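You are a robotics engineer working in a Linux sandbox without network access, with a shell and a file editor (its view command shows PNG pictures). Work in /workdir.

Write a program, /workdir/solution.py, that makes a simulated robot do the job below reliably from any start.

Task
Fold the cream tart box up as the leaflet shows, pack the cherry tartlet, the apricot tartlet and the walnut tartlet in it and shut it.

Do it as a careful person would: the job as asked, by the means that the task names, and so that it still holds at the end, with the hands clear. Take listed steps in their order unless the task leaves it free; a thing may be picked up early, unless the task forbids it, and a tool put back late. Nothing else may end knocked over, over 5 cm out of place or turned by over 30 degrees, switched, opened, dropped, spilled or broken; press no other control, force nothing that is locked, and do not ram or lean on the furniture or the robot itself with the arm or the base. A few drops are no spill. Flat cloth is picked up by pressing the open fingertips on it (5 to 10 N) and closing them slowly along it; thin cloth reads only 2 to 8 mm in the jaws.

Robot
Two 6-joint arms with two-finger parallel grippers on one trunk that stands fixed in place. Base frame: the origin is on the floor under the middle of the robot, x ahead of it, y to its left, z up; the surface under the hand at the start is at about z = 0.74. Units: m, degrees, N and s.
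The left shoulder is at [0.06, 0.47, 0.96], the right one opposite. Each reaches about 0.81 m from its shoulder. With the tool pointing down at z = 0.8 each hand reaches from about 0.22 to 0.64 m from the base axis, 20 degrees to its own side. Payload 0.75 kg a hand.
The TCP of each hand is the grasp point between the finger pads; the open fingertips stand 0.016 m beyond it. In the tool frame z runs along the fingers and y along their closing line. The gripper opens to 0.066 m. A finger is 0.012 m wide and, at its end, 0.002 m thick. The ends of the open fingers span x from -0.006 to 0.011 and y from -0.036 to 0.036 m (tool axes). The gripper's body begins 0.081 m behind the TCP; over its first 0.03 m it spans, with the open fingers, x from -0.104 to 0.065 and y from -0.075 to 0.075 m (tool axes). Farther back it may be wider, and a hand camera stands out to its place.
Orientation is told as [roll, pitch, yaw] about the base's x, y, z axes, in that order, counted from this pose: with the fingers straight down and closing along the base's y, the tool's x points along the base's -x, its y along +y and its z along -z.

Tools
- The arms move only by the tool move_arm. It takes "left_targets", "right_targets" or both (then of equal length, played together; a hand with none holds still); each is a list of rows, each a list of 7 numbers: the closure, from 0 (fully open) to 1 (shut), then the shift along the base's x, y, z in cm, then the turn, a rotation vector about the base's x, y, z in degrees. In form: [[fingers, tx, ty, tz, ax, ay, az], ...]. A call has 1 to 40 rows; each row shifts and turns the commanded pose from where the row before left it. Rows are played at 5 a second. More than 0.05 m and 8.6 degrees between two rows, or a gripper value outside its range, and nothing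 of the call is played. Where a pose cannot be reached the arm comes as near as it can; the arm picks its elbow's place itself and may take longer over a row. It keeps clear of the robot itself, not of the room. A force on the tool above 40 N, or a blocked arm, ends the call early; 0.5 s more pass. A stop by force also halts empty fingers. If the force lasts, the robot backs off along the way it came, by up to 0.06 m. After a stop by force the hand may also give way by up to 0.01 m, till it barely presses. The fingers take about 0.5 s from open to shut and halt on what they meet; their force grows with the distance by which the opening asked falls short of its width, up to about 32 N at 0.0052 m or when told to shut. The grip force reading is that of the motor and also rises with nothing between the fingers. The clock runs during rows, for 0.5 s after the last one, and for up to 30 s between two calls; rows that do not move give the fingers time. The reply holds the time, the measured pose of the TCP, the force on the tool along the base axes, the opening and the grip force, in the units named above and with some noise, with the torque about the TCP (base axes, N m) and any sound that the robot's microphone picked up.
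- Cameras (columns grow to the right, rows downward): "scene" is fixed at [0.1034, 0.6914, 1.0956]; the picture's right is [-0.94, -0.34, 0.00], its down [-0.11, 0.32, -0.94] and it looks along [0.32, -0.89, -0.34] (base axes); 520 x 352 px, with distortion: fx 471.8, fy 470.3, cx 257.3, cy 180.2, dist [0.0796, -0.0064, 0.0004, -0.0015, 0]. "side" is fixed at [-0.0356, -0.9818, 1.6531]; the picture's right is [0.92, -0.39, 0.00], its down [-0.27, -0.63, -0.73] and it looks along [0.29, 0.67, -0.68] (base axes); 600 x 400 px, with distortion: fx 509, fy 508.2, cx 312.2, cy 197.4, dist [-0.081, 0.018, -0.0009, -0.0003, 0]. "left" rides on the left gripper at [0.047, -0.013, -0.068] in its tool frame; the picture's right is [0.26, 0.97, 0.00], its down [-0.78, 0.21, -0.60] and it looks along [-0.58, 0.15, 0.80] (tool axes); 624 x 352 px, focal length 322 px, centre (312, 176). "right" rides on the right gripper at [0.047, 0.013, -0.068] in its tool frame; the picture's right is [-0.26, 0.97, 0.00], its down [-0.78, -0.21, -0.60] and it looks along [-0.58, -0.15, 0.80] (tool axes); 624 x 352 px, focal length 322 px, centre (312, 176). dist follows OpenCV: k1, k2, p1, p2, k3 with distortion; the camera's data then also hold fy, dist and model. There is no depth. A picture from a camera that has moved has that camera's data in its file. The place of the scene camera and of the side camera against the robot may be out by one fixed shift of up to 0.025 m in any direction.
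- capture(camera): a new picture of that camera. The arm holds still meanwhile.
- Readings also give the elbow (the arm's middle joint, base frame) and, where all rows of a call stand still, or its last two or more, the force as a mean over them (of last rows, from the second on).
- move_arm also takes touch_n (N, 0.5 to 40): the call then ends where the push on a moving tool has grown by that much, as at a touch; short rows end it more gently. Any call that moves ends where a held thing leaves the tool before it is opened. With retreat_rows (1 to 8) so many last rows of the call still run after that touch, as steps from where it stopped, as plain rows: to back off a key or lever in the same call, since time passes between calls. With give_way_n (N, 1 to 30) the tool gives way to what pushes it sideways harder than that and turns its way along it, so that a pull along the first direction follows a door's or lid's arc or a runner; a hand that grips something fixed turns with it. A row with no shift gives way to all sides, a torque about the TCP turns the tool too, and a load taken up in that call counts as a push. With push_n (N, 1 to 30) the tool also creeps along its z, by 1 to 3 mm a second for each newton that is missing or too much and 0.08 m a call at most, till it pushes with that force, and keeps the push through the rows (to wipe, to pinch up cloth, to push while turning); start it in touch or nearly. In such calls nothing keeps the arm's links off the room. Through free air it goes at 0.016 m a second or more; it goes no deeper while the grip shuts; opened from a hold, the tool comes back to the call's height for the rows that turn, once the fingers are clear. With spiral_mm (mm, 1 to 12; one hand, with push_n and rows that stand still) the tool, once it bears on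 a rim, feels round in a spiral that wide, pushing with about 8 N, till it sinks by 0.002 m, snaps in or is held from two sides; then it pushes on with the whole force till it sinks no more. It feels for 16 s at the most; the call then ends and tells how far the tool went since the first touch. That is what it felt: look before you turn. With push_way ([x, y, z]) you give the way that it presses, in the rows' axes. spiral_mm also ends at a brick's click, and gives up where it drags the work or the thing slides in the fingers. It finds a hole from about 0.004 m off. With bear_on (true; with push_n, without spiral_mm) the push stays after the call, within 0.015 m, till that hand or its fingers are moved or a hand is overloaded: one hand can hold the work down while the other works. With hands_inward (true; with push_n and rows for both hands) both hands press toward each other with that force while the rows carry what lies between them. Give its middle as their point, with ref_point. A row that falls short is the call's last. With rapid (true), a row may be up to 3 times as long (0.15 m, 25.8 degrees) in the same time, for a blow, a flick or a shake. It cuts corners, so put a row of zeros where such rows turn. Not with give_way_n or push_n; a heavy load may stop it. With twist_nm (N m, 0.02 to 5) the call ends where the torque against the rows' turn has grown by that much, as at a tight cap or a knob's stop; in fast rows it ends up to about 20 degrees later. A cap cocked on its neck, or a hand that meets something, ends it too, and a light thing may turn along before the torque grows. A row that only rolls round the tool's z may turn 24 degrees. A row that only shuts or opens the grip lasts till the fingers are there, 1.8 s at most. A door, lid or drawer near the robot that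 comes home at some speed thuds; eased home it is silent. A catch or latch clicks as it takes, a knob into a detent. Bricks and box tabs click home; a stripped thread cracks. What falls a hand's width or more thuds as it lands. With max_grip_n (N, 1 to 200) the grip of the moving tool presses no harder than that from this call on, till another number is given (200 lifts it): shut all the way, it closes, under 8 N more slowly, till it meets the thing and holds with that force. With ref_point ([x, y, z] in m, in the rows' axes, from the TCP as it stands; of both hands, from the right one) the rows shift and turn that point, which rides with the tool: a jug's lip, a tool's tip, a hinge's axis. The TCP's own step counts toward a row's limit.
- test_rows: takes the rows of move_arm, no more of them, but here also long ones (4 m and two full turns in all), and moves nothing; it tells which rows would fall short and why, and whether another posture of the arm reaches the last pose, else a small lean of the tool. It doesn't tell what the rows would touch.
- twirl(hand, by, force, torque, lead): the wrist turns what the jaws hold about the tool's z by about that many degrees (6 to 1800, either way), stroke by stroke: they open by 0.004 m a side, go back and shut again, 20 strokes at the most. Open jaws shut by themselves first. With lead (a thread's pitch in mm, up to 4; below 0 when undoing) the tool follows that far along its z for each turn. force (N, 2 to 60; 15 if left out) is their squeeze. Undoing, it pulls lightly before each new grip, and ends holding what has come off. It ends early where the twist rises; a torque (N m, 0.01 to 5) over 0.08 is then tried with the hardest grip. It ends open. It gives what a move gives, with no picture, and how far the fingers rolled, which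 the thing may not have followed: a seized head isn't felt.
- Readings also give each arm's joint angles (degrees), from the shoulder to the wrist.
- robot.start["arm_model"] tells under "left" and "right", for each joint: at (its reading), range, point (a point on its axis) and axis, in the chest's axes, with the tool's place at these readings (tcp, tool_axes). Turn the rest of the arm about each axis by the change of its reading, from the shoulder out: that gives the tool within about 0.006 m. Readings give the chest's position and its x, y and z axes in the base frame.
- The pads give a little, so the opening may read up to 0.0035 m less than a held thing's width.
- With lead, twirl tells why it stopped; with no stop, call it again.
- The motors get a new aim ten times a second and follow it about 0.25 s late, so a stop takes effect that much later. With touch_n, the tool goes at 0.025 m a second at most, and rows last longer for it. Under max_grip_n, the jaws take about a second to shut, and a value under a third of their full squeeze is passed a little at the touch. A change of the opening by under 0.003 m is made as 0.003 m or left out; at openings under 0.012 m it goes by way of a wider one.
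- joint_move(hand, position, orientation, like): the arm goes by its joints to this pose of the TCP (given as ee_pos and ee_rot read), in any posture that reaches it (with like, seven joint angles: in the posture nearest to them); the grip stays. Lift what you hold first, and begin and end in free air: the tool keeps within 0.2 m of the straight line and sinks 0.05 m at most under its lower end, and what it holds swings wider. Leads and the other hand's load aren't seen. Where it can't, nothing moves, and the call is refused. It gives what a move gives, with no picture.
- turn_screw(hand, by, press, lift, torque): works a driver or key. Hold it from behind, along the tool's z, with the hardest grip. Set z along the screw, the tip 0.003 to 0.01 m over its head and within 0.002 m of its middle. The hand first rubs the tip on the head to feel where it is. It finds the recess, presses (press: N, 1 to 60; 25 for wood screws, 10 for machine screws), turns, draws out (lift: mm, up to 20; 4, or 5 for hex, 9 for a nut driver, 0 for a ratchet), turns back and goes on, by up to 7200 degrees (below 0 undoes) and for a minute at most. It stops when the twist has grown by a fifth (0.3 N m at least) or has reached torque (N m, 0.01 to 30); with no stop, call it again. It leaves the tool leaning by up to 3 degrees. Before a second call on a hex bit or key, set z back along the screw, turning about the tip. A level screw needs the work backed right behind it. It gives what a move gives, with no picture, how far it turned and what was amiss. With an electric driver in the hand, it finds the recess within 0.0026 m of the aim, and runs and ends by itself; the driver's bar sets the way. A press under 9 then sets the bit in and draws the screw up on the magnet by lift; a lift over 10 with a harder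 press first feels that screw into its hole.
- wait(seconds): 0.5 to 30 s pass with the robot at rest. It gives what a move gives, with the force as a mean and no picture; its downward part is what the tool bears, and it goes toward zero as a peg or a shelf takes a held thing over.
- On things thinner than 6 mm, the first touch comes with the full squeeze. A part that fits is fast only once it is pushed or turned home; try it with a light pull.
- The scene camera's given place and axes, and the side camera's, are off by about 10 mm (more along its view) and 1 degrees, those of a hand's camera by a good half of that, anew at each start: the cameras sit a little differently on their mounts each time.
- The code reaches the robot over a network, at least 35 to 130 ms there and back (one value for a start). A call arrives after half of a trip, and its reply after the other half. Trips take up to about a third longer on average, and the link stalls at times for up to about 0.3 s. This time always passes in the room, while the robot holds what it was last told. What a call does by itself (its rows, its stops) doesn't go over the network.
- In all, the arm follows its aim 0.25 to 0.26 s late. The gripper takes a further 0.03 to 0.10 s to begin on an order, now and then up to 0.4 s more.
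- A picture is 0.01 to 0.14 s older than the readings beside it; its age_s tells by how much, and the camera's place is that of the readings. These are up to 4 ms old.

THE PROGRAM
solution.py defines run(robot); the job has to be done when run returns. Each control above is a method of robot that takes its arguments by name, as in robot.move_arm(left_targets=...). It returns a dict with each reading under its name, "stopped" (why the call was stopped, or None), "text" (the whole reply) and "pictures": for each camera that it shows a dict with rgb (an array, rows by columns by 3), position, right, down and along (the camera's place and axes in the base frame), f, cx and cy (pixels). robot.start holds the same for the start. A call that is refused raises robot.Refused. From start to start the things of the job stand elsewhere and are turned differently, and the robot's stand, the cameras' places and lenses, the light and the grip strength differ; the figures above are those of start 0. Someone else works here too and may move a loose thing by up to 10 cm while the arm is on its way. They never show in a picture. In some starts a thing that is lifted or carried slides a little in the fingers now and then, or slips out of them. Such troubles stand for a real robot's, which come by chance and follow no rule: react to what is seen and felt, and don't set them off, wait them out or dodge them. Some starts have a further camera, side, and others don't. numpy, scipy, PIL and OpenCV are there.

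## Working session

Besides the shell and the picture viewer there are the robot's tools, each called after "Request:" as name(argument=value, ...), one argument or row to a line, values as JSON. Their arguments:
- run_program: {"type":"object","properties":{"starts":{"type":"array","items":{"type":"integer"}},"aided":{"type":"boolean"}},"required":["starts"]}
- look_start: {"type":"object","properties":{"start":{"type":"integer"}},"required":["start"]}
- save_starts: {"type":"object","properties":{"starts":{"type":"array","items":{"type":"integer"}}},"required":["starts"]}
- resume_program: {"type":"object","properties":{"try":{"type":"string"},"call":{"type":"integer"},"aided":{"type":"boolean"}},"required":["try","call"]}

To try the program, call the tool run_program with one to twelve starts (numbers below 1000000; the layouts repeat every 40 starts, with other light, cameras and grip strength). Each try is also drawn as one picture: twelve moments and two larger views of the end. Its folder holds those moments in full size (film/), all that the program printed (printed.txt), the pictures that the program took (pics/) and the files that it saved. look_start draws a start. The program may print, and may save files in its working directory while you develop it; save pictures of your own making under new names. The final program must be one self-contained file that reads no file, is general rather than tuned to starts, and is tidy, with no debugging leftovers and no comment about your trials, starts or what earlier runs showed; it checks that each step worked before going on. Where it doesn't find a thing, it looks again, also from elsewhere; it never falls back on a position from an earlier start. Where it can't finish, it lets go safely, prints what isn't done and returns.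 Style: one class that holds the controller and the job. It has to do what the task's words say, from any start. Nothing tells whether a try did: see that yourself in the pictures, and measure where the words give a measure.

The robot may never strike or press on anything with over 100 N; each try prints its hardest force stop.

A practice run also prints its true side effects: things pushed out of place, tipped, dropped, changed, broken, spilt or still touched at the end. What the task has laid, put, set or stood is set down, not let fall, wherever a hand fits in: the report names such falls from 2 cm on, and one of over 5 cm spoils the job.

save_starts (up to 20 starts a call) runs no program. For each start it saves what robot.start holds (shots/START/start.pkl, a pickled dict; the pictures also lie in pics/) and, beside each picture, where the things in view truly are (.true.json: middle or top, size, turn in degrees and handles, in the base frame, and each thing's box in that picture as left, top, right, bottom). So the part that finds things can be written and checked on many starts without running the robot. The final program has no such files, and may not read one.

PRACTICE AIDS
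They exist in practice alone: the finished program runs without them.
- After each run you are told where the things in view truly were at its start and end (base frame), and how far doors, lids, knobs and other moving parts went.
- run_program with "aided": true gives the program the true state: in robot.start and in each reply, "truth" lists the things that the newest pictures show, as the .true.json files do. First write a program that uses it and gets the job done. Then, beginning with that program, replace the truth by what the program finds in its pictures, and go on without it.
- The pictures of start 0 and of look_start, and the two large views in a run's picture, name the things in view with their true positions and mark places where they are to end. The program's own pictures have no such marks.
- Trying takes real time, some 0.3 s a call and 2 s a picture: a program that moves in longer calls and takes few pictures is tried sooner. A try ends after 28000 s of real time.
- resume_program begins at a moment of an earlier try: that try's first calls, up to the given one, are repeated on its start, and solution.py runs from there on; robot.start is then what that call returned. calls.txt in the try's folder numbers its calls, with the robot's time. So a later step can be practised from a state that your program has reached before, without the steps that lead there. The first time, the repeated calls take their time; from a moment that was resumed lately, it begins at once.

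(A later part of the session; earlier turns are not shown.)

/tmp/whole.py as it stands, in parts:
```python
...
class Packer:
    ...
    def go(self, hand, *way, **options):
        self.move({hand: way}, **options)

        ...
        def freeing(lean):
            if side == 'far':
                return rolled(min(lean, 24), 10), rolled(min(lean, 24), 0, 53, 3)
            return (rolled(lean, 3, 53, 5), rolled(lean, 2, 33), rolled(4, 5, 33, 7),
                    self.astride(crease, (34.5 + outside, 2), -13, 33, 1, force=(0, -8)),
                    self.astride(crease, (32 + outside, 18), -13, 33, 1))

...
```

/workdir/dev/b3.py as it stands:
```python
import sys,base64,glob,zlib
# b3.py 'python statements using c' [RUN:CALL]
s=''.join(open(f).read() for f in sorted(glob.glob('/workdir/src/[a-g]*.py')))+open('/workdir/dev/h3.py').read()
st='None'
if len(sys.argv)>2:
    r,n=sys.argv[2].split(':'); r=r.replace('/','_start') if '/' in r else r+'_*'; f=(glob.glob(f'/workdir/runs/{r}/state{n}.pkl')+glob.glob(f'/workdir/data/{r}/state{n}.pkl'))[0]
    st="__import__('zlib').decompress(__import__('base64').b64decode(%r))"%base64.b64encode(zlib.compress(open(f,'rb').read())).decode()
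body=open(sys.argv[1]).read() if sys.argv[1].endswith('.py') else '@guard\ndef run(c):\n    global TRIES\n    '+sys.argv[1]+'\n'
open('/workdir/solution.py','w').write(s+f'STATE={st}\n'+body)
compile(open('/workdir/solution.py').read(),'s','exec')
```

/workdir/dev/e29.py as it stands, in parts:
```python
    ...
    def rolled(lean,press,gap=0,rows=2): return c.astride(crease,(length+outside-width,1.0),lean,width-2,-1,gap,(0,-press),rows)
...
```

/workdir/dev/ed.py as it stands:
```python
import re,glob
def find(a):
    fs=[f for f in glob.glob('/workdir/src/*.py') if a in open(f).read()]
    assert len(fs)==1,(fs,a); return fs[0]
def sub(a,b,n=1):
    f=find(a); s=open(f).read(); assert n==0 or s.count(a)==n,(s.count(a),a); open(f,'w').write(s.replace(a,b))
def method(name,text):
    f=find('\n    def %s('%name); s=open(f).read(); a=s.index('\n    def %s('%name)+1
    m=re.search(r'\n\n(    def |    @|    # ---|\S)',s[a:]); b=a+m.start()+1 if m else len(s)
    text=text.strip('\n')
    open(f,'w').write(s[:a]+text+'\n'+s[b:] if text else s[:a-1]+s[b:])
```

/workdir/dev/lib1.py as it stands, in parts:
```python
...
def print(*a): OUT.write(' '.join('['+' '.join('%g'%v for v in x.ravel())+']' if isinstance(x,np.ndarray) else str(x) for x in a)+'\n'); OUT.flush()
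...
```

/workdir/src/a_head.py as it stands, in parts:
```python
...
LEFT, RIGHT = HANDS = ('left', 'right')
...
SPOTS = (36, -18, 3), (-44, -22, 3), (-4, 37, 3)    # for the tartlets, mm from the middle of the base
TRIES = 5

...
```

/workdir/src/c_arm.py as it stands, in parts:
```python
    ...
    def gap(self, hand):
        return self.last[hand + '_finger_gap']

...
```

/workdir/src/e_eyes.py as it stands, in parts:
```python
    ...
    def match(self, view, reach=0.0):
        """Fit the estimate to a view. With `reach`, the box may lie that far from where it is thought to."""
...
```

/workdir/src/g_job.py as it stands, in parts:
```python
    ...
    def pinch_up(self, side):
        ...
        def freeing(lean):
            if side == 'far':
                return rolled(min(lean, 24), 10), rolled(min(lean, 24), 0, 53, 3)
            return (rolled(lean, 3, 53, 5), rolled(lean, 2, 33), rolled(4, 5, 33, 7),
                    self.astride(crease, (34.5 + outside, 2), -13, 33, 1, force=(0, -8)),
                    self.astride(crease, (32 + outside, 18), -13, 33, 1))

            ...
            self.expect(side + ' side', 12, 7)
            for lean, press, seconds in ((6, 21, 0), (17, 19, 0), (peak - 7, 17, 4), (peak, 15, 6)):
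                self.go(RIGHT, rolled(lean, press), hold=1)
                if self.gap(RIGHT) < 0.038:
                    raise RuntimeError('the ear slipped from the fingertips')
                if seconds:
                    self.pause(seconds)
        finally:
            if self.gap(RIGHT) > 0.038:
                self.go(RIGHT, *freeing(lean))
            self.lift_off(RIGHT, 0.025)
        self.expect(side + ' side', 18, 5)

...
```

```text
truly, parts that move: cream tart box right side turns from 90 (shut) to 0 (open) degrees: 0 at the start, 0 to 134.8 on the way, 89.6 at the end; cream tart box right front ear turns from 90 (shut) to 0 (open) degrees: -0 at the start, -0.9 to 147.5 on the way, 89.6 at the end; cream tart box front wall turns from 90 (shut) to 0 (open) degrees: -0 at the start, -1.2 to 90.6 on the way, 89.5 at the end; cream tart box wall top turns from 90 (shut) to 0 (open) degrees: -0 at the start, -0.1 to 97.5 on the way, 83.1 at the end; cream tart box right back ear turns from 90 (shut) to 0 (open) degrees: 0 at the start, -0.8 to 146.5 on the way, 90.1 at the end; cream tart box back wall turns from 90 (shut) to 0 (open) degrees: -0 at the start, -1.7 to 90.5 on the way, 88 at the end; cream tart box inner wall turns from 90 (shut) to 0 (open) degrees: 0 at the start, 0 to 109.4 on the way, 96 at the end; cream tart box left side turns from 90 (shut) to 0 (open) degrees: 0 at the start, 0 to 136 on the way, 89.6 at the end
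The box is folded, packed and shut.

start 213: the program ran to its end; ended at 836 s after 331 calls; force stops 0; side effects: none; picture: runs/094_start213/film.png
truly, at the start (base frame, m): cream tart box middle [0.334, -0.039, 0.741], turned 173.0 degrees; cherry tartlet middle [0.403, 0.217, 0.754], turned 22.0 degrees; cream tart box inside top [0.334, -0.041, 0.743], turned 173.0 degrees; apricot tartlet middle [0.377, 0.295, 0.754], turned 62.0 degrees; walnut tartlet middle [0.35, 0.372, 0.754], turned 102.0 degrees; cream tart box right side middle [0.212, -0.025, 0.741], turned to 0.0 degrees (shut 90.0, open 0.0); cream tart box front wall middle [0.347, 0.077, 0.741], turned to -0.0 degrees (shut 90.0, open 0.0); cream tart box right front ear middle [0.226, 0.091, 0.741], turned to -0.0 degrees (shut 90.0, open 0.0); cream tart box wall top middle [0.351, 0.105, 0.741], turned to -0.0 degrees (shut 90.0, open 0.0); black baking tray middle [0.377, 0.295, 0.746], turned 22.0 degrees; cream tart box inner wall middle [0.354, 0.132, 0.741], turned to 0.0 degrees (shut 90.0, open 0.0); cream tart box back wall middle [0.32, -0.155, 0.741], turned to -0.0 degrees (shut 90.0, open 0.0); cream tart box right back ear middle [0.199, -0.141, 0.741], turned to 0.0 degrees (shut 90.0, open 0.0); cream tart box left side middle [0.456, -0.054, 0.741], turned to 0.0 degrees (shut 90.0, open 0.0); cream tart box left front ear middle [0.469, 0.063, 0.741], turned to -0.0 degrees (shut 90.0, open 0.0); cream tart box left back ear middle [0.442, -0.169, 0.741], turned to 0.0 degrees (shut 90.0, open 0.0)
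truly, at the end (base frame, m): cream tart box middle [0.348, -0.058, 0.741], turned 179.0 degrees; cherry tartlet middle [0.34, -0.02, 0.752], turned 51.0 degrees; cream tart box inside top [0.348, -0.06, 0.743], turned 179.0 degrees; apricot tartlet middle [0.305, -0.08, 0.752], turned 84.0 degrees; walnut tartlet middle [0.382, -0.073, 0.752], turned 132.0 degrees; black baking tray middle [0.377, 0.295, 0.746], turned 22.0 degrees; cream tart box back wall middle [0.347, -0.15, 0.767], turned to 88.4 degrees (shut 90.0, open 0.0); cream tart box right back ear middle [0.277, -0.145, 0.767], turned to 90.7 degrees (shut 90.0, open 0.0); cream tart box left back ear middle [0.417, -0.147, 0.767], turned to 90.7 degrees (shut 90.0, open 0.0); cream tart box lid middle [0.348, -0.064, 0.788], turned to 93.8 degrees (shut 90.0, open 0.0); cream tart box right lid wing middle [0.254, -0.06, 0.769], turned to 87.9 degrees (shut 90.0, open 0.0); cream tart box wall top middle [0.349, 0.031, 0.792], turned to 84.5 degrees (shut 90.0, open 0.0); cream tart box right side middle [0.251, -0.057, 0.767], turned to 89.6 degrees (shut 90.0, open 0.0); cream tart box front wall middle [0.349, 0.034, 0.767], turned to 89.5 degrees (shut 90.0, open 0.0); cream tart box right front ear middle [0.281, 0.031, 0.767], turned to 89.6 degrees (shut 90.0, open 0.0); cream tart box left lid wing middle [0.442, -0.063, 0.769], turned to 87.9 degrees (shut 90.0, open 0.0)
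truly, parts that move: cream tart box right side turns from 90 (shut) to 0 (open) degrees: 0 at the start, 0 to 135.1 on the way, 89.6 at the end; cream tart box front wall turns from 90 (shut) to 0 (open) degrees: -0 at the start, -1.1 to 90.5 on the way, 89.5 at the end; cream tart box right front ear turns from 90 (shut) to 0 (open) degrees: -0 at the start, -1.3 to 146.5 on the way, 89.6 at the end; cream tart box wall top turns from 90 (shut) to 0 (open) degrees: -0 at the start, -0.1 to 98.7 on the way, 84.5 at the end; cream tart box inner wall turns from 90 (shut) to 0 (open) degrees: 0 at the start, 0 to 109.1 on the way, 94.7 at the end; cream tart box back wall turns from 90 (shut) to 0 (open) degrees: -0 at the start, -1.8 to 90.5 on the way, 88.4 at the end; cream tart box right back ear turns from 90 (shut) to 0 (open) degrees: 0 at the start, -1.2 to 147.4 on the way, 90.7 at the end; cream tart box left side turns from 90 (shut) to 0 (open) degrees: 0 at the start, 0 to 136.2 on the way, 89.6 at the end
The box is folded, packed and shut.

start 214: the program ran to its end; ended at 241 s after 111 calls; force stops 1, the hardest at 45 N; side effects: tart box right dust is still touched; picture: runs/094_start214/film.png
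truly, at the start (base frame, m): cream tart box middle [0.452, -0.236, 0.741], turned -179.0 degrees; cherry tartlet middle [0.476, 0.182, 0.754], turned 159.0 degrees; cream tart box inside top [0.452, -0.237, 0.743], turned -179.0 degrees; apricot tartlet middle [0.443, 0.107, 0.754], turned -161.0 degrees; walnut tartlet middle [0.41, 0.032, 0.754], turned -121.0 degrees; cream tart box right front ear middle [0.326, -0.121, 0.741], turned to -0.0 degrees (shut 90.0, open 0.0); cream tart box right side middle [0.329, -0.239, 0.741], turned to 0.0 degrees (shut 90.0, open 0.0); cream tart box front wall middle [0.449, -0.119, 0.741], turned to -0.0 degrees (shut 90.0, open 0.0); cream tart box wall top middle [0.448, -0.091, 0.741], turned to -0.0 degrees (shut 90.0, open 0.0); cream tart box inner wall middle [0.447, -0.063, 0.741], turned to 0.0 degrees (shut 90.0, open 0.0); cream tart box right back ear middle [0.332, -0.355, 0.741], turned to 0.0 degrees (shut 90.0, open 0.0); black baking tray middle [0.443, 0.107, 0.746], turned 159.0 degrees; cream tart box back wall middle [0.455, -0.352, 0.741], turned to -0.0 degrees (shut 90.0, open 0.0); cream tart box left front ear middle [0.571, -0.115, 0.741], turned to -0.0 degrees (shut 90.0, open 0.0); cream tart box left side middle [0.574, -0.233, 0.741], turned to 0.0 degrees (shut 90.0, open 0.0); cream tart box left back ear middle [0.577, -0.349, 0.741], turned to 0.0 degrees (shut 90.0, open 0.0)
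truly, at the end (base frame, m): cream tart box middle [0.357, -0.363, 0.778], turned 158.0 degrees; cherry tartlet middle [0.476, 0.182, 0.754], turned 159.0 degrees; cream tart box inside top [0.356, -0.365, 0.78], turned 158.0 degrees; apricot tartlet middle [0.443, 0.107, 0.754], turned -161.0 degrees; walnut tartlet middle [0.41, 0.032, 0.754], turned -121.0 degrees; cream tart box right side middle [0.253, -0.321, 0.825], turned to 20.7 degrees (shut 90.0, open 0.0); cream tart box right front ear middle [0.295, -0.212, 0.82], turned to 0.1 degrees (shut 90.0, open 0.0); cream tart box right back ear middle [0.212, -0.43, 0.83], turned to 0.9 degrees (shut 90.0, open 0.0); cream tart box front wall middle [0.398, -0.254, 0.774], turned to 0.6 degrees (shut 90.0, open 0.0); cream tart box wall top middle [0.408, -0.227, 0.773], turned to 1.0 degrees (shut 90.0, open 0.0); cream tart box inner wall middle [0.419, -0.201, 0.773], turned to 1.1 degrees (shut 90.0, open 0.0); cream tart box back wall middle [0.316, -0.472, 0.784], turned to 2.7 degrees (shut 90.0, open 0.0); cream tart box left side middle [0.454, -0.401, 0.769], turned to 79.0 degrees (shut 90.0, open 0.0); cream tart box left front ear middle [0.497, -0.291, 0.764], turned to -1.4 degrees (shut 90.0, open 0.0); cream tart box right lid wing middle [0.179, -0.54, 0.833], turned to 0.6 degrees (shut 90.0, open 0.0); cream tart box left back ear middle [0.414, -0.509, 0.773], turned to -1.3 degrees (shut 90.0, open 0.0)
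truly, parts that move: cream tart box right front ear turns from 90 (shut) to 0 (open) degrees: -0 at the start, -2.8 to 1.1 on the way, 0.1 at the end; cream tart box right side turns from 90 (shut) to 0 (open) degrees: 0 at the start, 0 to 40.7 on the way, 20.7 at the end; cream tart box front wall turns from 90 (shut) to 0 (open) degrees: -0 at the start, -5.5 to 1 on the way, 0.6 at the end; cream tart box wall top turns from 90 (shut) to 0 (open) degrees: -0 at the start, -0 to 2.2 on the way, 1 at the end; cream tart box inner wall turns from 90 (shut) to 0 (open) degrees: 0 at the start, 0 to 1.5 on the way, 1.1 at the end; cream tart box right back ear turns from 90 (shut) to 0 (open) degrees: 0 at the start, 0 to 1 on the way, 0.9 at the end; cream tart box back wall turns from 90 (shut) to 0 (open) degrees: -0 at the start, -3 to 2.7 on the way, 2.7 at the end; cream tart box left front ear turns from 90 (shut) to 0 (open) degrees: -0 at the start, -1.9 to 0.2 on the way, -1.4 at the end
While trying to raise the far side: the ear slipped from the fingertips.
While trying to raise the far side: the far side still lies flat.
While trying to raise the near side: stopped in row 2 (right hand): the force on the tool passed its limit at 45 N (the readings are from after the stop); the commanded pose is now the measured one.
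Stopped: the box is not to be seen. Not done: raise the near side; turn the far ears in; turn the near ears in; raise the front wall; crease the wall top; roll the inner wall over; lock the tabs; raise the lid; fold the far wing in; fold the near wing in; fold the flap in; pack tartlet 1; pack tartlet 2; pack tartlet 3; shut the lid.

start 215: the program ran to its end; ended at 1001 s after 400 calls; force stops 0; side effects: none; picture: runs/094_start215/film.png
truly, at the start (base frame, m): cream tart box middle [0.47, -0.164, 0.741], turned 167.0 degrees; cherry tartlet middle [0.348, 0.122, 0.754], turned -93.0 degrees; cream tart box inside top [0.469, -0.165, 0.743], turned 167.0 degrees; apricot tartlet middle [0.43, 0.113, 0.754], turned -53.0 degrees; walnut tartlet middle [0.511, 0.105, 0.754], turned -13.0 degrees; black baking tray middle [0.43, 0.113, 0.746], turned -93.0 degrees; cream tart box right front ear middle [0.377, -0.022, 0.741], turned to -0.0 degrees (shut 90.0, open 0.0); cream tart box right side middle [0.35, -0.136, 0.741], turned to 0.0 degrees (shut 90.0, open 0.0); cream tart box inner wall middle [0.509, 0.005, 0.741], turned to 0.0 degrees (shut 90.0, open 0.0); cream tart box right back ear middle [0.324, -0.25, 0.741], turned to 0.0 degrees (shut 90.0, open 0.0); cream tart box wall top middle [0.502, -0.022, 0.741], turned to -0.0 degrees (shut 90.0, open 0.0); cream tart box front wall middle [0.496, -0.05, 0.741], turned to -0.0 degrees (shut 90.0, open 0.0); cream tart box back wall middle [0.444, -0.277, 0.741], turned to -0.0 degrees (shut 90.0, open 0.0); cream tart box right lid wing middle [0.308, -0.364, 0.741], turned to 0.0 degrees (shut 90.0, open 0.0); cream tart box lid middle [0.419, -0.386, 0.741],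 turned to 0.0 degrees (shut 90.0, open 0.0); cream tart box left side middle [0.589, -0.191, 0.741], turned to 0.0 degrees (shut 90.0, open 0.0)
truly, at the end (base frame, m): cream tart box middle [0.346, -0.061, 0.741], turned -178.0 degrees; cherry tartlet middle [0.304, -0.083, 0.752], turned -69.0 degrees; cream tart box inside top [0.346, -0.062, 0.743], turned -178.0 degrees; apricot tartlet middle [0.382, -0.077, 0.752], turned -67.0 degrees; walnut tartlet middle [0.338, -0.02, 0.752], turned -32.0 degrees; cream tart box right back ear middle [0.279, -0.15, 0.767], turned to 91.3 degrees (shut 90.0, open 0.0); cream tart box back wall middle [0.349, -0.153, 0.767], turned to 88.9 degrees (shut 90.0, open 0.0); cream tart box left back ear middle [0.418, -0.146, 0.767], turned to 91.3 degrees (shut 90.0, open 0.0); cream tart box lid middle [0.346, -0.067, 0.788], turned to 93.3 degrees (shut 90.0, open 0.0); cream tart box right lid wing middle [0.252, -0.067, 0.769], turned to 87.9 degrees (shut 90.0, open 0.0); cream tart box wall top middle [0.343, 0.028, 0.792], turned to 84.1 degrees (shut 90.0, open 0.0); black baking tray middle [0.43, 0.113, 0.746], turned -93.0 degrees; cream tart box right side middle [0.248, -0.064, 0.767], turned to 89.6 degrees (shut 90.0, open 0.0); cream tart box front wall middle [0.343, 0.031, 0.767], turned to 89.5 degrees (shut 90.0, open 0.0); cream tart box right front ear middle [0.274, 0.026, 0.767], turned to 89.6 degrees (shut 90.0, open 0.0); cream tart box inner wall middle [0.343, 0.024, 0.768], turned to 95.0 degrees (shut 90.0, open 0.0)
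truly, parts that move: cream tart box right front ear turns from 90 (shut) to 0 (open) degrees: -0 at the start, -1.6 to 146.3 on the way, 89.6 at the end; cream tart box right side turns from 90 (shut) to 0 (open) degrees: 0 at the start, 0 to 135.5 on the way, 89.6 at the end; cream tart box inner wall turns from 90 (shut) to 0 (open) degrees: 0 at the start, 0 to 109 on the way, 95 at the end; cream tart box right back ear turns from 90 (shut) to 0 (open) degrees: 0 at the start, -1.6 to 147.4 on the way, 91.3 at the end; cream tart box wall top turns from 90 (shut) to 0 (open) degrees: -0 at the start, -0.1 to 102.8 on the way, 84.1 at the end; cream tart box front wall turns from 90 (shut) to 0 (open) degrees: -0 at the start, -2.9 to 90 on the way, 89.5 at the end; cream tart box back wall turns from 90 (shut) to 0 (open) degrees: -0 at the start, -1.6 to 90.5 on the way, 88.9 at the end; cream tart box right lid wing turns from 90 (shut) to 0 (open) degrees: 0 at the start, 0 to 142.8 on the way, 87.9 at the end
While trying to pack tartlet 3: the box is not as it was.
The box is folded, packed and shut.

start 216: the program ran to its end; ended at 898 s after 372 calls; force stops 0; side effects: none; picture: runs/094_start216/film.png
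truly, at the start (base frame, m): cream tart box middle [0.354, -0.139, 0.741], turned -176.0 degrees; cherry tartlet middle [0.394, 0.14, 0.754], turned 43.0 degrees; cream tart box inside top [0.354, -0.141, 0.743], turned -176.0 degrees; apricot tartlet middle [0.341, 0.202, 0.754], turned 83.0 degrees; walnut tartlet middle [0.288, 0.265, 0.754], turned 123.0 degrees; black baking tray middle [0.341, 0.202, 0.746], turned 43.0 degrees; cream tart box inner wall middle [0.343, 0.033, 0.741], turned to 0.0 degrees (shut 90.0, open 0.0); cream tart box front wall middle [0.346, -0.023, 0.741], turned to -0.0 degrees (shut 90.0, open 0.0); cream tart box right side middle [0.231, -0.147, 0.741], turned to 0.0 degrees (shut 90.0, open 0.0); cream tart box wall top middle [0.344, 0.005, 0.741], turned to -0.0 degrees (shut 90.0, open 0.0); cream tart box right front ear middle [0.224, -0.03, 0.741], turned to -0.0 degrees (shut 90.0, open 0.0); cream tart box left side middle [0.476, -0.131, 0.741], turned to 0.0 degrees (shut 90.0, open 0.0); cream tart box back wall middle [0.362, -0.256, 0.741], turned to -0.0 degrees (shut 90.0, open 0.0); cream tart box left front ear middle [0.468, -0.014, 0.741], turned to -0.0 degrees (shut 90.0, open 0.0); cream tart box right back ear middle [0.239, -0.263, 0.741], turned to 0.0 degrees (shut 90.0, open 0.0); tart box leaflet middle [0.632, -0.087, 0.873], turned -94.0 degrees
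truly, at the end (base frame, m): cream tart box middle [0.343, -0.06, 0.741], turned -180.0 degrees; cherry tartlet middle [0.338, -0.021, 0.752], turned 73.0 degrees; cream tart box inside top [0.343, -0.062, 0.743], turned -180.0 degrees; apricot tartlet middle [0.3, -0.077, 0.752], turned 107.0 degrees; walnut tartlet middle [0.379, -0.075, 0.752], turned 177.0 degrees; black baking tray middle [0.34, 0.21, 0.746], turned 44.0 degrees; cream tart box back wall middle [0.343, -0.153, 0.767], turned to 88.3 degrees (shut 90.0, open 0.0); cream tart box right back ear middle [0.274, -0.149, 0.767], turned to 90.7 degrees (shut 90.0, open 0.0); cream tart box left back ear middle [0.413, -0.148, 0.767], turned to 90.6 degrees (shut 90.0, open 0.0); cream tart box lid middle [0.343, -0.067, 0.788], turned to 93.8 degrees (shut 90.0, open 0.0); cream tart box right lid wing middle [0.249, -0.065, 0.769], turned to 87.9 degrees (shut 90.0, open 0.0); cream tart box wall top middle [0.342, 0.028, 0.792], turned to 82.5 degrees (shut 90.0, open 0.0); cream tart box right side middle [0.245, -0.061, 0.767], turned to 89.6 degrees (shut 90.0, open 0.0); cream tart box left lid wing middle [0.437, -0.064, 0.769], turned to 87.9 degrees (shut 90.0, open 0.0); cream tart box front wall middle [0.342, 0.031, 0.767], turned to 89.5 degrees (shut 90.0, open 0.0); cream tart box right front ear middle [0.274, 0.028, 0.767], turned to 89.6 degrees (shut 90.0, open 0.0)
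truly, parts that move: cream tart box inner wall turns from 90 (shut) to 0 (open) degrees: 0 at the start, 0 to 109.2 on the way, 96.6 at the end; cream tart box front wall turns from 90 (shut) to 0 (open) degrees: -0 at the start, -3.3 to 90.5 on the way, 89.5 at the end; cream tart box right side turns from 90 (shut) to 0 (open) degrees: 0 at the start, 0 to 134.8 on the way, 89.6 at the end; cream tart box wall top turns from 90 (shut) to 0 (open) degrees: -0 at the start, -0.1 to 97.2 on the way, 82.5 at the end; cream tart box right front ear turns from 90 (shut) to 0 (open) degrees: -0 at the start, -2.9 to 147.1 on the way, 89.6 at the end; cream tart box left side turns from 90 (shut) to 0 (open) degrees: 0 at the start, 0 to 135.7 on the way, 89.6 at the end; cream tart box back wall turns from 90 (shut) to 0 (open) degrees: -0 at the start, -0.4 to 90.5 on the way, 88.3 at the end; cream tart box left front ear turns from 90 (shut) to 0 (open) degrees: -0 at the start, -1.7 to 147 on the way, 89.6 at the end
The box is folded, packed and shut.

start 217: the program ran to its end; ended at 826 s after 348 calls; force stops 0; side effects: none; picture: runs/094_start217/film.png
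truly, at the start (base frame, m): cream tart box middle [0.416, -0.072, 0.741], turned 166.0 degrees; cherry tartlet middle [0.629, 0.183, 0.754], turned 55.0 degrees; cream tart box inside top [0.416, -0.073, 0.743], turned 166.0 degrees; apricot tartlet middle [0.564, 0.233, 0.754], turned 95.0 degrees; walnut tartlet middle [0.499, 0.283, 0.754], turned 135.0 degrees; cream tart box right side middle [0.297, -0.042, 0.741], turned to 0.0 degrees (shut 90.0, open 0.0); cream tart box right back ear middle [0.269, -0.155, 0.741], turned to 0.0 degrees (shut 90.0, open 0.0); cream tart box back wall middle [0.388, -0.185, 0.741], turned to -0.0 degrees (shut 90.0, open 0.0); cream tart box right front ear middle [0.326, 0.072, 0.741], turned to -0.0 degrees (shut 90.0, open 0.0); cream tart box inner wall middle [0.458, 0.096, 0.741], turned to 0.0 degrees (shut 90.0, open 0.0); cream tart box wall top middle [0.451, 0.069, 0.741], turned to -0.0 degrees (shut 90.0, open 0.0); cream tart box front wall middle [0.444, 0.042, 0.741], turned to -0.0 degrees (shut 90.0, open 0.0); cream tart box right lid wing middle [0.251, -0.269, 0.741], turned to 0.0 degrees (shut 90.0, open 0.0); cream tart box lid middle [0.361, -0.293, 0.741], turned to 0.0 degrees (shut 90.0, open 0.0); cream tart box left side middle [0.535, -0.101, 0.741], turned to 0.0 degrees (shut 90.0, open 0.0); cream tart box left back ear middle [0.507, -0.214, 0.741], turned to 0.0 degrees (shut 90.0, open 0.0)
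truly, at the end (base frame, m): cream tart box middle [0.34, -0.059, 0.741], turned -178.0 degrees; cherry tartlet middle [0.374, -0.07, 0.752], turned 23.0 degrees; cream tart box inside top [0.34, -0.061, 0.743], turned -178.0 degrees; apricot tartlet middle [0.336, -0.022, 0.752], turned 60.0 degrees; walnut tartlet middle [0.298, -0.079, 0.752], turned 93.0 degrees; cream tart box back wall middle [0.344, -0.151, 0.767], turned to 88.9 degrees (shut 90.0, open 0.0); cream tart box right back ear middle [0.274, -0.15, 0.767], turned to 91.4 degrees (shut 90.0, open 0.0); cream tart box left back ear middle [0.413, -0.144, 0.767], turned to 91.4 degrees (shut 90.0, open 0.0); cream tart box lid middle [0.34, -0.065, 0.788], turned to 93.2 degrees (shut 90.0, open 0.0); cream tart box right lid wing middle [0.246, -0.067, 0.769], turned to 87.9 degrees (shut 90.0, open 0.0); cream tart box right side middle [0.242, -0.063, 0.767], turned to 89.6 degrees (shut 90.0, open 0.0); cream tart box wall top middle [0.336, 0.029, 0.792], turned to 83.5 degrees (shut 90.0, open 0.0); cream tart box left lid wing middle [0.433, -0.059, 0.769], turned to 87.9 degrees (shut 90.0, open 0.0); cream tart box front wall middle [0.336, 0.032, 0.767], turned to 89.5 degrees (shut 90.0, open 0.0); cream tart box left side middle [0.437, -0.055, 0.767], turned to 89.6 degrees (shut 90.0, open 0.0); cream tart box inner wall middle [0.336, 0.025, 0.768], turned to 95.6 degrees (shut 90.0, open 0.0)
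truly, parts that move: cream tart box right side turns from 90 (shut) to 0 (open) degrees: 0 at the start, 0 to 135 on the way, 89.6 at the end; cream tart box right back ear turns from 90 (shut) to 0 (open) degrees: 0 at the start, -1 to 147.2 on the way, 91.4 at the end; cream tart box back wall turns from 90 (shut) to 0 (open) degrees: -0 at the start, -0.7 to 90.5 on the way, 88.9 at the end; cream tart box right front ear turns from 90 (shut) to 0 (open) degrees: -0 at the start, -2.8 to 146.8 on the way, 89.6 at the end; cream tart box inner wall turns from 90 (shut) to 0 (open) degrees: 0 at the start, 0 to 109.1 on the way, 95.6 at the end; cream tart box wall top turns from 90 (shut) to 0 (open) degrees: -0 at the start, -0.2 to 98.7 on the way, 83.5 at the end; cream tart box front wall turns from 90 (shut) to 0 (open) degrees: -0 at the start, -3.4 to 90.6 on the way, 89.5 at the end; cream tart box right lid wing turns from 90 (shut) to 0 (open) degrees: 0 at the start, 0 to 143 on the way, 87.9 at the end
The box is folded, packed and shut.

start 218: the program ran to its end; ended at 852 s after 344 calls; force stops 0; side effects: none; picture: runs/094_start218/film.png
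truly, at the start (base frame, m): cream tart box middle [0.344, -0.158, 0.741], turned 174.0 degrees; cherry tartlet middle [0.459, 0.255, 0.754], turned 164.0 degrees; cream tart box inside top [0.344, -0.159, 0.743], turned 174.0 degrees; apricot tartlet middle [0.433, 0.177, 0.754], turned -156.0 degrees; walnut tartlet middle [0.407, 0.099, 0.754], turned -116.0 degrees; cream tart box right side middle [0.222, -0.145, 0.741], turned to 0.0 degrees (shut 90.0, open 0.0); cream tart box front wall middle [0.356, -0.041, 0.741], turned to -0.0 degrees (shut 90.0, open 0.0); cream tart box back wall middle [0.332, -0.274, 0.741], turned to -0.0 degrees (shut 90.0, open 0.0); cream tart box wall top middle [0.359, -0.013, 0.741], turned to -0.0 degrees (shut 90.0, open 0.0); cream tart box left side middle [0.466, -0.17, 0.741], turned to 0.0 degrees (shut 90.0, open 0.0); cream tart box right front ear middle [0.234, -0.028, 0.741], turned to -0.0 degrees (shut 90.0, open 0.0); cream tart box right back ear middle [0.21, -0.26, 0.741], turned to 0.0 degrees (shut 90.0, open 0.0); black baking tray middle [0.433, 0.177, 0.746], turned 164.0 degrees; cream tart box inner wall middle [0.362, 0.015, 0.741], turned to 0.0 degrees (shut 90.0, open 0.0); cream tart box left front ear middle [0.478, -0.053, 0.741], turned to -0.0 degrees (shut 90.0, open 0.0); cream tart box left back ear middle [0.454, -0.286, 0.741], turned to 0.0 degrees (shut 90.0, open 0.0)
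truly, at the end (base frame, m): cream tart box middle [0.345, -0.055, 0.741], turned -179.0 degrees; cherry tartlet middle [0.34, -0.016, 0.752], turned -167.0 degrees; cream tart box inside top [0.345, -0.057, 0.743], turned -179.0 degrees; apricot tartlet middle [0.301, -0.072, 0.752], turned -131.0 degrees; walnut tartlet middle [0.379, -0.067, 0.752], turned -128.0 degrees; cream tart box back wall middle [0.346, -0.147, 0.767], turned to 88.7 degrees (shut 90.0, open 0.0); cream tart box right back ear middle [0.276, -0.144, 0.767], turned to 91.0 degrees (shut 90.0, open 0.0); cream tart box left back ear middle [0.416, -0.142, 0.767], turned to 91.0 degrees (shut 90.0, open 0.0); black baking tray middle [0.433, 0.177, 0.746], turned 164.0 degrees; cream tart box lid middle [0.345, -0.061, 0.788], turned to 93.5 degrees (shut 90.0, open 0.0); cream tart box right lid wing middle [0.251, -0.06, 0.769], turned to 87.9 degrees (shut 90.0, open 0.0); cream tart box wall top middle [0.343, 0.033, 0.792], turned to 83.9 degrees (shut 90.0, open 0.0); cream tart box right side middle [0.247, -0.057, 0.767], turned to 89.6 degrees (shut 90.0, open 0.0); cream tart box front wall middle [0.343, 0.037, 0.767], turned to 89.5 degrees (shut 90.0, open 0.0); cream tart box right front ear middle [0.275, 0.032, 0.767], turned to 89.6 degrees (shut 90.0, open 0.0); cream tart box left lid wing middle [0.438, -0.057, 0.769], turned to 87.9 degrees (shut 90.0, open 0.0)
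truly, parts that move: cream tart box right side turns from 90 (shut) to 0 (open) degrees: 0 at the start, 0 to 135 on the way, 89.6 at the end; cream tart box front wall turns from 90 (shut) to 0 (open) degrees: -0 at the start, -3.1 to 90.6 on the way, 89.5 at the end; cream tart box back wall turns from 90 (shut) to 0 (open) degrees: -0 at the start, -0.8 to 90.5 on the way, 88.7 at the end; cream tart box wall top turns from 90 (shut) to 0 (open) degrees: -0 at the start, -0.2 to 96.6 on the way, 83.9 at the end; cream tart box left side turns from 90 (shut) to 0 (open) degrees: 0 at the start, 0 to 135.3 on the way, 89.6 at the end; cream tart box right front ear turns from 90 (shut) to 0 (open) degrees: -0 at the start, -3.4 to 146.3 on the way, 89.6 at the end; cream tart box right back ear turns from 90 (shut) to 0 (open) degrees: 0 at the start, -1.1 to 146.7 on the way, 91 at the end; cream tart box inner wall turns from 90 (shut) to 0 (open) degrees: 0 at the start, 0 to 109.1 on the way, 95.2 at the end
The box is folded, packed and shut.

start 219: the program ran to its end; ended at 821 s after 339 calls; force stops 0; side effects: none; picture: runs/094_start219/film.png
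truly, at the start (base frame, m): cream tart box middle [0.338, -0.055, 0.741], turned 163.0 degrees; cherry tartlet middle [0.49, 0.313, 0.754], turned 113.0 degrees; cream tart box inside top [0.337, -0.056, 0.743], turned 163.0 degrees; apricot tartlet middle [0.413, 0.284, 0.754], turned 153.0 degrees; walnut tartlet middle [0.336, 0.255, 0.754], turned -167.0 degrees; black baking tray middle [0.413, 0.284, 0.746], turned 113.0 degrees; cream tart box right side middle [0.221, -0.019, 0.741], turned to 0.0 degrees (shut 90.0, open 0.0); cream tart box back wall middle [0.304, -0.167, 0.741], turned to -0.0 degrees (shut 90.0, open 0.0); cream tart box right back ear middle [0.187, -0.13, 0.741], turned to 0.0 degrees (shut 90.0, open 0.0); cream tart box front wall middle [0.372, 0.057, 0.741], turned to -0.0 degrees (shut 90.0, open 0.0); cream tart box right front ear middle [0.255, 0.093, 0.741], turned to -0.0 degrees (shut 90.0, open 0.0); cream tart box wall top middle [0.38, 0.084, 0.741], turned to -0.0 degrees (shut 90.0, open 0.0); cream tart box left side middle [0.455, -0.091, 0.741], turned to 0.0 degrees (shut 90.0, open 0.0); cream tart box inner wall middle [0.388, 0.111, 0.741], turned to 0.0 degrees (shut 90.0, open 0.0); cream tart box left back ear middle [0.421, -0.202, 0.741], turned to 0.0 degrees (shut 90.0, open 0.0); cream tart box left front ear middle [0.489, 0.022, 0.741], turned to -0.0 degrees (shut 90.0, open 0.0)
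truly, at the end (base frame, m): cream tart box middle [0.339, -0.062, 0.741], turned -179.0 degrees; cherry tartlet middle [0.332, -0.02, 0.752], turned 142.0 degrees; cream tart box inside top [0.339, -0.063, 0.743], turned -179.0 degrees; apricot tartlet middle [0.295, -0.077, 0.752], turned 177.0 degrees; walnut tartlet middle [0.375, -0.076, 0.752], turned -135.0 degrees; cream tart box back wall middle [0.341, -0.154, 0.767], turned to 88.4 degrees (shut 90.0, open 0.0); cream tart box right back ear middle [0.271, -0.151, 0.767], turned to 90.7 degrees (shut 90.0, open 0.0); black baking tray middle [0.412, 0.284, 0.746], turned 113.0 degrees; cream tart box left back ear middle [0.41, -0.148, 0.767], turned to 90.7 degrees (shut 90.0, open 0.0); cream tart box lid middle [0.339, -0.068, 0.788], turned to 93.8 degrees (shut 90.0, open 0.0); cream tart box right lid wing middle [0.245, -0.068, 0.769], turned to 87.9 degrees (shut 90.0, open 0.0); cream tart box right side middle [0.241, -0.064, 0.767], turned to 89.6 degrees (shut 90.0, open 0.0); cream tart box wall top middle [0.337, 0.027, 0.792], turned to 83.2 degrees (shut 90.0, open 0.0); cream tart box left lid wing middle [0.432, -0.063, 0.769], turned to 87.9 degrees (shut 90.0, open 0.0); cream tart box front wall middle [0.337, 0.03, 0.767], turned to 89.5 degrees (shut 90.0, open 0.0); cream tart box left side middle [0.436, -0.059, 0.767], turned to 89.6 degrees (shut 90.0, open 0.0)
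truly, parts that move: cream tart box right side turns from 90 (shut) to 0 (open) degrees: 0 at the start, 0 to 135.3 on the way, 89.6 at the end; cream tart box back wall turns from 90 (shut) to 0 (open) degrees: -0 at the start, -1.2 to 90.5 on the way, 88.4 at the end; cream tart box right back ear turns from 90 (shut) to 0 (open) degrees: 0 at the start, -1.4 to 146.7 on the way, 90.7 at the end; cream tart box front wall turns from 90 (shut) to 0 (open) degrees: -0 at the start, -1.1 to 90.6 on the way, 89.5 at the end; cream tart box right front ear turns from 90 (shut) to 0 (open) degrees: -0 at the start, -1.4 to 147 on the way, 89.6 at the end; cream tart box wall top turns from 90 (shut) to 0 (open) degrees: -0 at the start, -0.2 to 98.5 on the way, 83.2 at the end; cream tart box left side turns from 90 (shut) to 0 (open) degrees: 0 at the start, 0 to 135.5 on the way, 89.6 at the end; cream tart box inner wall turns from 90 (shut) to 0 (open) degrees: 0 at the start, 0 to 109.1 on the way, 95.9 at the end
The box is folded, packed and shut.
```

View /workdir/runs/094_start214/film.png

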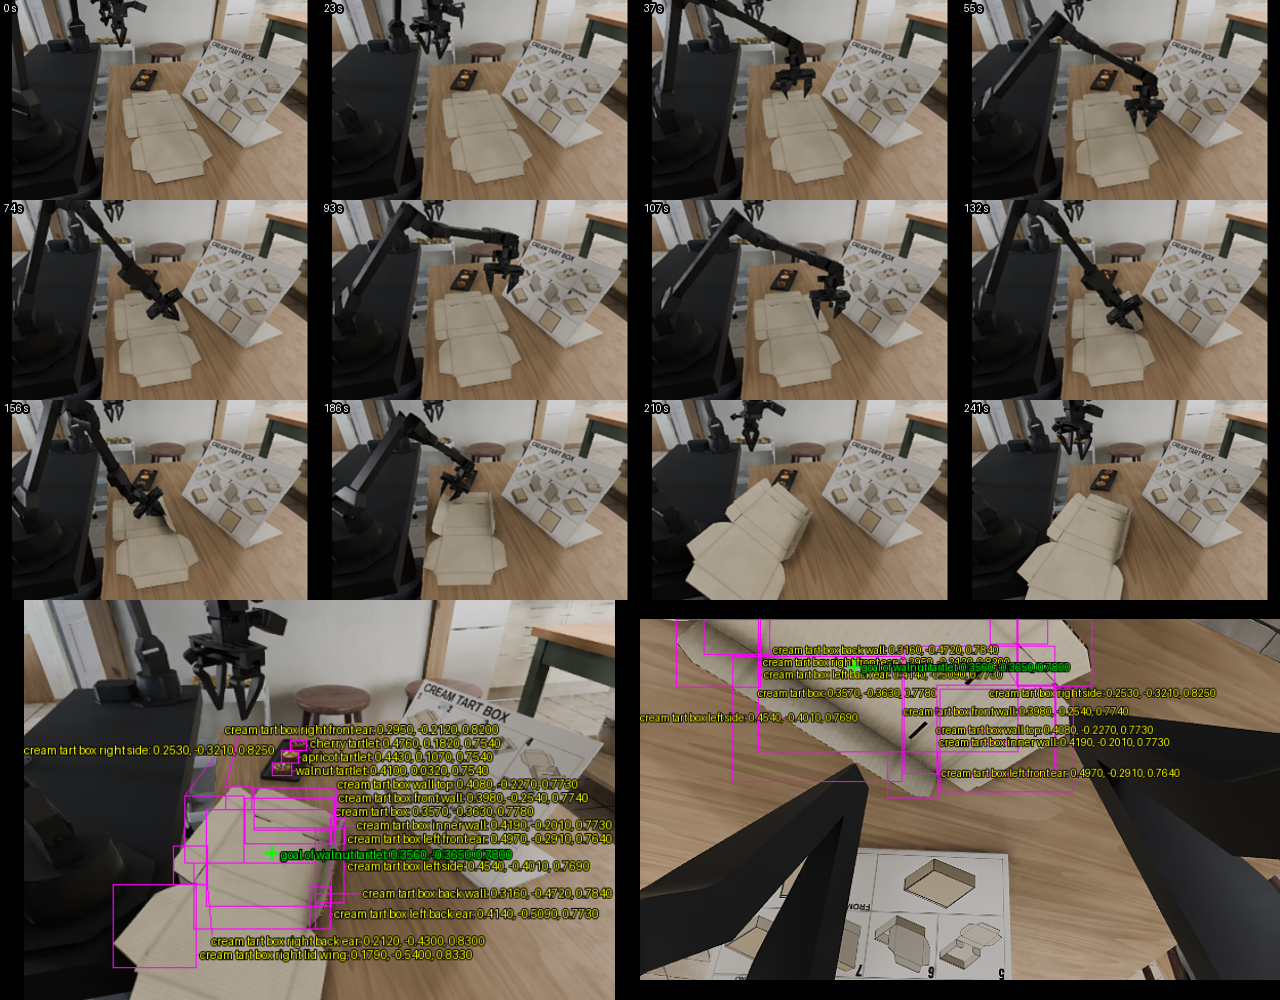

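```bash
cd /workdir && cp solution.py old/final094.py; sed -n '60,111p' runs/094_start214/calls.txt | sed 's/ s move_arm/m/; s/ s capture/C/; s/ s wait/W/; s/ /:/' | tr '\n' ' '; ls runs/094_start214/pics | grep png | tr '\n' ' '
```

```text
60:116.5m 61:118.1m 62:119.7m 63:124.3W 64:125.8m 65:132.4W 66:134.4m 67:136.4m 68:139.6m 69:139.7C 70:141.4m 71:147.0m 72:155.5W 73:158.2m 74:160.0m 75:161.8m 76:164.6m 77:164.7C 78:168.8m 79:168.9C 80:170.6m 81:171.7m 82:173.1m 83:174.9m 84:176.5m 85:178.1m 86:179.7m 87:181.2m 88:185.8W 89:187.4m 90:193.9W 91:194.8m 92:195.8m 93:198.0m 94:201.8m 95:205.3m 96:205.3C 97:210.1m 98:210.2C 99:213.4m 100:213.5C 101:218.3m 102:218.3C 103:221.5m 104:221.6C 105:226.7m 106:226.8C 107:230.4m 108:230.4C 109:235.5m 110:235.6C 111:240.7m 000_left.png 000_right.png 000_scene.png 000_side.png 003_right.png 006_right.png 008_right.png 011_right.png 015_left.png 017_left.png 020_left.png 024_right.png 030_right.png 033_right.png 056_right.png 060_right.png 066_right.png 070_right.png 089_right.png 100_right.png 102_right.png 122_right.png 125_right.png 127_right.png 129_right.png 132_right.png 134_right.png 136_right.png 139_right.png 
```

```bash
cd /workdir && PYTHONPATH=dev python3 - <<'E'
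from ed import *
sub('''            if self.gap(RIGHT) > 0.038:
                self.go(RIGHT, *freeing(lean))
''','''            for _ in range(3 if self.gap(RIGHT) > 0.038 else 0):
                with suppress(RuntimeError):
                    self.go(RIGHT, *freeing(lean))
                    break
''')
sub('''            return (rolled(lean, 3, 53, 5), rolled(lean, 2, 33), rolled(4, 5, 33, 7),''','''            return (rolled(lean, 10, rows=3), rolled(lean, 3, 53), rolled(lean, 2, 33), rolled(4, 5, 33, 7),''')
sub("TRIES = 5","TRIES = 8")
E
python3 dev/b3.py 'c.job(2)'
python3 - <<'E'
import glob,re,numpy as np
# largest force reading in each phase of pinch_up over past dev runs
F=[]
for f in sorted(glob.glob('/workdir/runs/0[89][0-9]_start*/full.txt')):
    for l in open(f):
        m=re.match(r'(\d+) pinch_up r \[(.*?)\] e \[(.*?)\] F \[(.*?)\] g ([\d.]+)',l)
        if m: F.append((np.linalg.norm([float(x) for x in m[4].split()]),f.split('/')[3],l.strip()[:90]))
F.sort(reverse=True); print(len(F)); [print('%.0f'%a,b,c) for a,b,c in F[:8]]
E
```

```text
836
33 083_start25 93 pinch_up r [-112 111 14] e [-3 -1 0] F [-13 -9 29] g 43.3 | [9 -3 0]  ns=35 nfe=-3
33 080_start46 70 pinch_up r [-109 113 17] e [-1 1 3] F [-10 -9 30] g 44.0 | [2 -9 -1] 2 FW=2 BW=-2 ns=34
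32 081_start61 88 pinch_up r [-109 112 18] e [-3 0 1] F [-11 -12 28] g 43.1 | [13 1 0]  ns=41
32 080_start46 68 pinch_up r [-112 112 7] e [0 0 3] F [-7 -9 30] g 46.6 | [2 -9 -1]  ns=8 nfe=4
32 081_start63 59 pinch_up r [-111 110 6] e [-1 -2 2] F [-8 -11 29] g 46.4 | [10 -2 -1]  ns=7 nfe=4
32 087_start29 59 pinch_up r [-110 112 16] e [0 0 2] F [-10 -9 29] g 43.9 | [9 -4 -1] 1 BW=-2 ns=32 nfe=1
32 080_start46 69 pinch_up r [-111 112 11] e [0 0 3] F [-9 -10 29] g 46.2 | [2 -9 -2]  ns=16 nfe=8
32 090_start118 86 pinch_up r [-110 112 15] e [-2 0 0] F [-11 -10 28] g 43.0 | [8 -3 0]  ns=34 nfe=-2
```

Request:
run_program(
  starts=[214,254],
  aided=true,
)

```text
start 214: the program ran to its end; ended at 237 s after 108 calls; force stops 0; side effects: none; picture: runs/095_start214/film.png
truly, at the start (base frame, m): cream tart box middle [0.452, -0.236, 0.741], turned -179.0 degrees; cherry tartlet middle [0.476, 0.182, 0.754], turned 159.0 degrees; cream tart box inside top [0.452, -0.237, 0.743], turned -179.0 degrees; apricot tartlet middle [0.443, 0.107, 0.754], turned -161.0 degrees; walnut tartlet middle [0.41, 0.032, 0.754], turned -121.0 degrees; cream tart box right front ear middle [0.326, -0.121, 0.741], turned to -0.0 degrees (shut 90.0, open 0.0); cream tart box right side middle [0.329, -0.239, 0.741], turned to 0.0 degrees (shut 90.0, open 0.0); cream tart box front wall middle [0.449, -0.119, 0.741], turned to -0.0 degrees (shut 90.0, open 0.0); cream tart box wall top middle [0.448, -0.091, 0.741], turned to -0.0 degrees (shut 90.0, open 0.0); cream tart box inner wall middle [0.447, -0.063, 0.741], turned to 0.0 degrees (shut 90.0, open 0.0); cream tart box right back ear middle [0.332, -0.355, 0.741], turned to 0.0 degrees (shut 90.0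, open 0.0); black baking tray middle [0.443, 0.107, 0.746], turned 159.0 degrees; cream tart box back wall middle [0.455, -0.352, 0.741], turned to -0.0 degrees (shut 90.0, open 0.0); cream tart box left front ear middle [0.571, -0.115, 0.741], turned to -0.0 degrees (shut 90.0, open 0.0); cream tart box left side middle [0.574, -0.233, 0.741], turned to 0.0 degrees (shut 90.0, open 0.0); cream tart box left back ear middle [0.577, -0.349, 0.741], turned to 0.0 degrees (shut 90.0, open 0.0)
truly, at the end (base frame, m): cream tart box middle [0.365, -0.256, 0.742], turned 179.0 degrees; cherry tartlet middle [0.476, 0.182, 0.754], turned 159.0 degrees; cream tart box inside top [0.365, -0.258, 0.743], turned 179.0 degrees; apricot tartlet middle [0.443, 0.107, 0.754], turned -161.0 degrees; walnut tartlet middle [0.41, 0.032, 0.754], turned -121.0 degrees; cream tart box left back ear middle [0.466, -0.374, 0.766], turned to -1.1 degrees (shut 90.0, open 0.0); cream tart box right back ear middle [0.261, -0.371, 0.766], turned to -1.3 degrees (shut 90.0, open 0.0); cream tart box back wall middle [0.364, -0.373, 0.742], turned to -0.2 degrees (shut 90.0, open 0.0); cream tart box lid middle [0.363, -0.485, 0.741], turned to 0.2 degrees (shut 90.0, open 0.0); cream tart box left lid wing middle [0.475, -0.489, 0.742], turned to 0.5 degrees (shut 90.0, open 0.0); cream tart box right lid wing middle [0.25, -0.487, 0.742], turned to 0.2 degrees (shut 90.0, open 0.0); cream tart box left side middle [0.467, -0.258, 0.766], turned to 80.1 degrees (shut 90.0, open 0.0); cream tart box right side middle [0.263, -0.255, 0.766], turned to 79.8 degrees (shut 90.0, open 0.0); cream tart box lid flap middle [0.362, -0.592, 0.742], turned to 0.0 degrees (shut 90.0, open 0.0); black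 baking tray middle [0.443, 0.107, 0.746], turned 159.0 degrees; cream tart box left front ear middle [0.469, -0.14, 0.766], turned to -1.1 degrees (shut 90.0, open 0.0)
truly, parts that move: cream tart box right front ear turns from 90 (shut) to 0 (open) degrees: -0 at the start, -1.3 to 9.9 on the way, -1.3 at the end; cream tart box right side turns from 90 (shut) to 0 (open) degrees: 0 at the start, 0 to 135.2 on the way, 79.8 at the end; cream tart box front wall turns from 90 (shut) to 0 (open) degrees: -0 at the start, -0 to 1.4 on the way, 0.4 at the end; cream tart box wall top turns from 90 (shut) to 0 (open) degrees: -0 at the start, -0 to 0.2 on the way, 0.2 at the end; cream tart box inner wall turns from 90 (shut) to 0 (open) degrees: 0 at the start, 0 to 0 on the way, 0 at the end; cream tart box right back ear turns from 90 (shut) to 0 (open) degrees: 0 at the start, -1.3 to 1 on the way, -1.3 at the end; cream tart box back wall turns from 90 (shut) to 0 (open) degrees: -0 at the start, -1.7 to 0.4 on the way, -0.2 at the end; cream tart box left front ear turns from 90 (shut) to 0 (open) degrees: -0 at the start, -2.8 to 0.2 on the way, -1.1 at the end

start 254: the program ran to its end; ended at 234 s after 103 calls; force stops 0; side effects: none; picture: runs/095_start254/film.png
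truly, at the start (base frame, m): cream tart box middle [0.452, -0.236, 0.741], turned -179.0 degrees; cherry tartlet middle [0.476, 0.182, 0.754], turned 159.0 degrees; cream tart box inside top [0.452, -0.237, 0.743], turned -179.0 degrees; apricot tartlet middle [0.443, 0.107, 0.754], turned -161.0 degrees; walnut tartlet middle [0.41, 0.032, 0.754], turned -121.0 degrees; black baking tray middle [0.443, 0.107, 0.746], turned 159.0 degrees; cream tart box right front ear middle [0.326, -0.121, 0.741], turned to -0.0 degrees (shut 90.0, open 0.0); cream tart box right side middle [0.329, -0.239, 0.741], turned to 0.0 degrees (shut 90.0, open 0.0); cream tart box front wall middle [0.449, -0.119, 0.741], turned to -0.0 degrees (shut 90.0, open 0.0); cream tart box wall top middle [0.448, -0.091, 0.741], turned to -0.0 degrees (shut 90.0, open 0.0); cream tart box inner wall middle [0.447, -0.063, 0.741], turned to 0.0 degrees (shut 90.0, open 0.0); cream tart box right back ear middle [0.332, -0.355, 0.741], turned to 0.0 degrees (shut 90.0, open 0.0); cream tart box left front ear middle [0.571, -0.115, 0.741], turned to -0.0 degrees (shut 90.0, open 0.0); cream tart box back wall middle [0.455, -0.352, 0.741], turned to -0.0 degrees (shut 90.0, open 0.0); cream tart box left side middle [0.574, -0.233, 0.741], turned to 0.0 degrees (shut 90.0, open 0.0); cream tart box left back ear middle [0.577, -0.349, 0.741], turned to 0.0 degrees (shut 90.0, open 0.0)
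truly, at the end (base frame, m): cream tart box middle [0.368, -0.256, 0.742], turned 180.0 degrees; cherry tartlet middle [0.476, 0.182, 0.754], turned 159.0 degrees; cream tart box inside top [0.368, -0.258, 0.743], turned 180.0 degrees; apricot tartlet middle [0.443, 0.107, 0.754], turned -161.0 degrees; walnut tartlet middle [0.41, 0.032, 0.754], turned -121.0 degrees; cream tart box right back ear middle [0.265, -0.372, 0.766], turned to -1.2 degrees (shut 90.0, open 0.0); cream tart box left back ear middle [0.47, -0.372, 0.766], turned to -1.2 degrees (shut 90.0, open 0.0); cream tart box back wall middle [0.367, -0.373, 0.742], turned to -0.0 degrees (shut 90.0, open 0.0); cream tart box lid middle [0.367, -0.484, 0.741], turned to -0.0 degrees (shut 90.0, open 0.0); cream tart box right lid wing middle [0.255, -0.487, 0.742], turned to 0.7 degrees (shut 90.0, open 0.0); cream tart box left lid wing middle [0.48, -0.488, 0.742], turned to 0.6 degrees (shut 90.0, open 0.0); cream tart box right side middle [0.266, -0.256, 0.766], turned to 79.7 degrees (shut 90.0, open 0.0); cream tart box left side middle [0.47, -0.256, 0.766], turned to 78.9 degrees (shut 90.0, open 0.0); cream tart box lid flap middle [0.367, -0.591, 0.742], turned to 0.9 degrees (shut 90.0, open 0.0); black baking tray middle [0.443, 0.107, 0.746], turned 159.0 degrees; cream tart box right front ear middle [0.265, -0.138, 0.766], turned to -1.2 degrees (shut 90.0, open 0.0)
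truly, parts that move: cream tart box right front ear turns from 90 (shut) to 0 (open) degrees: -0 at the start, -2.6 to 1.4 on the way, -1.2 at the end; cream tart box right side turns from 90 (shut) to 0 (open) degrees: 0 at the start, 0 to 135.1 on the way, 79.7 at the end; cream tart box front wall turns from 90 (shut) to 0 (open) degrees: -0 at the start, -3.2 to 0.2 on the way, 0 at the end; cream tart box wall top turns from 90 (shut) to 0 (open) degrees: -0 at the start, -0 to 1.3 on the way, 0.2 at the end; cream tart box inner wall turns from 90 (shut) to 0 (open) degrees: 0 at the start, 0 to 1.4 on the way, 0.5 at the end; cream tart box right back ear turns from 90 (shut) to 0 (open) degrees: 0 at the start, -1.2 to 0.5 on the way, -1.2 at the end; cream tart box left front ear turns from 90 (shut) to 0 (open) degrees: -0 at the start, -1.4 to -0 on the way, -1.2 at the end; cream tart box back wall turns from 90 (shut) to 0 (open) degrees: -0 at the start, -1.9 to 0.6 on the way, -0 at the end
```

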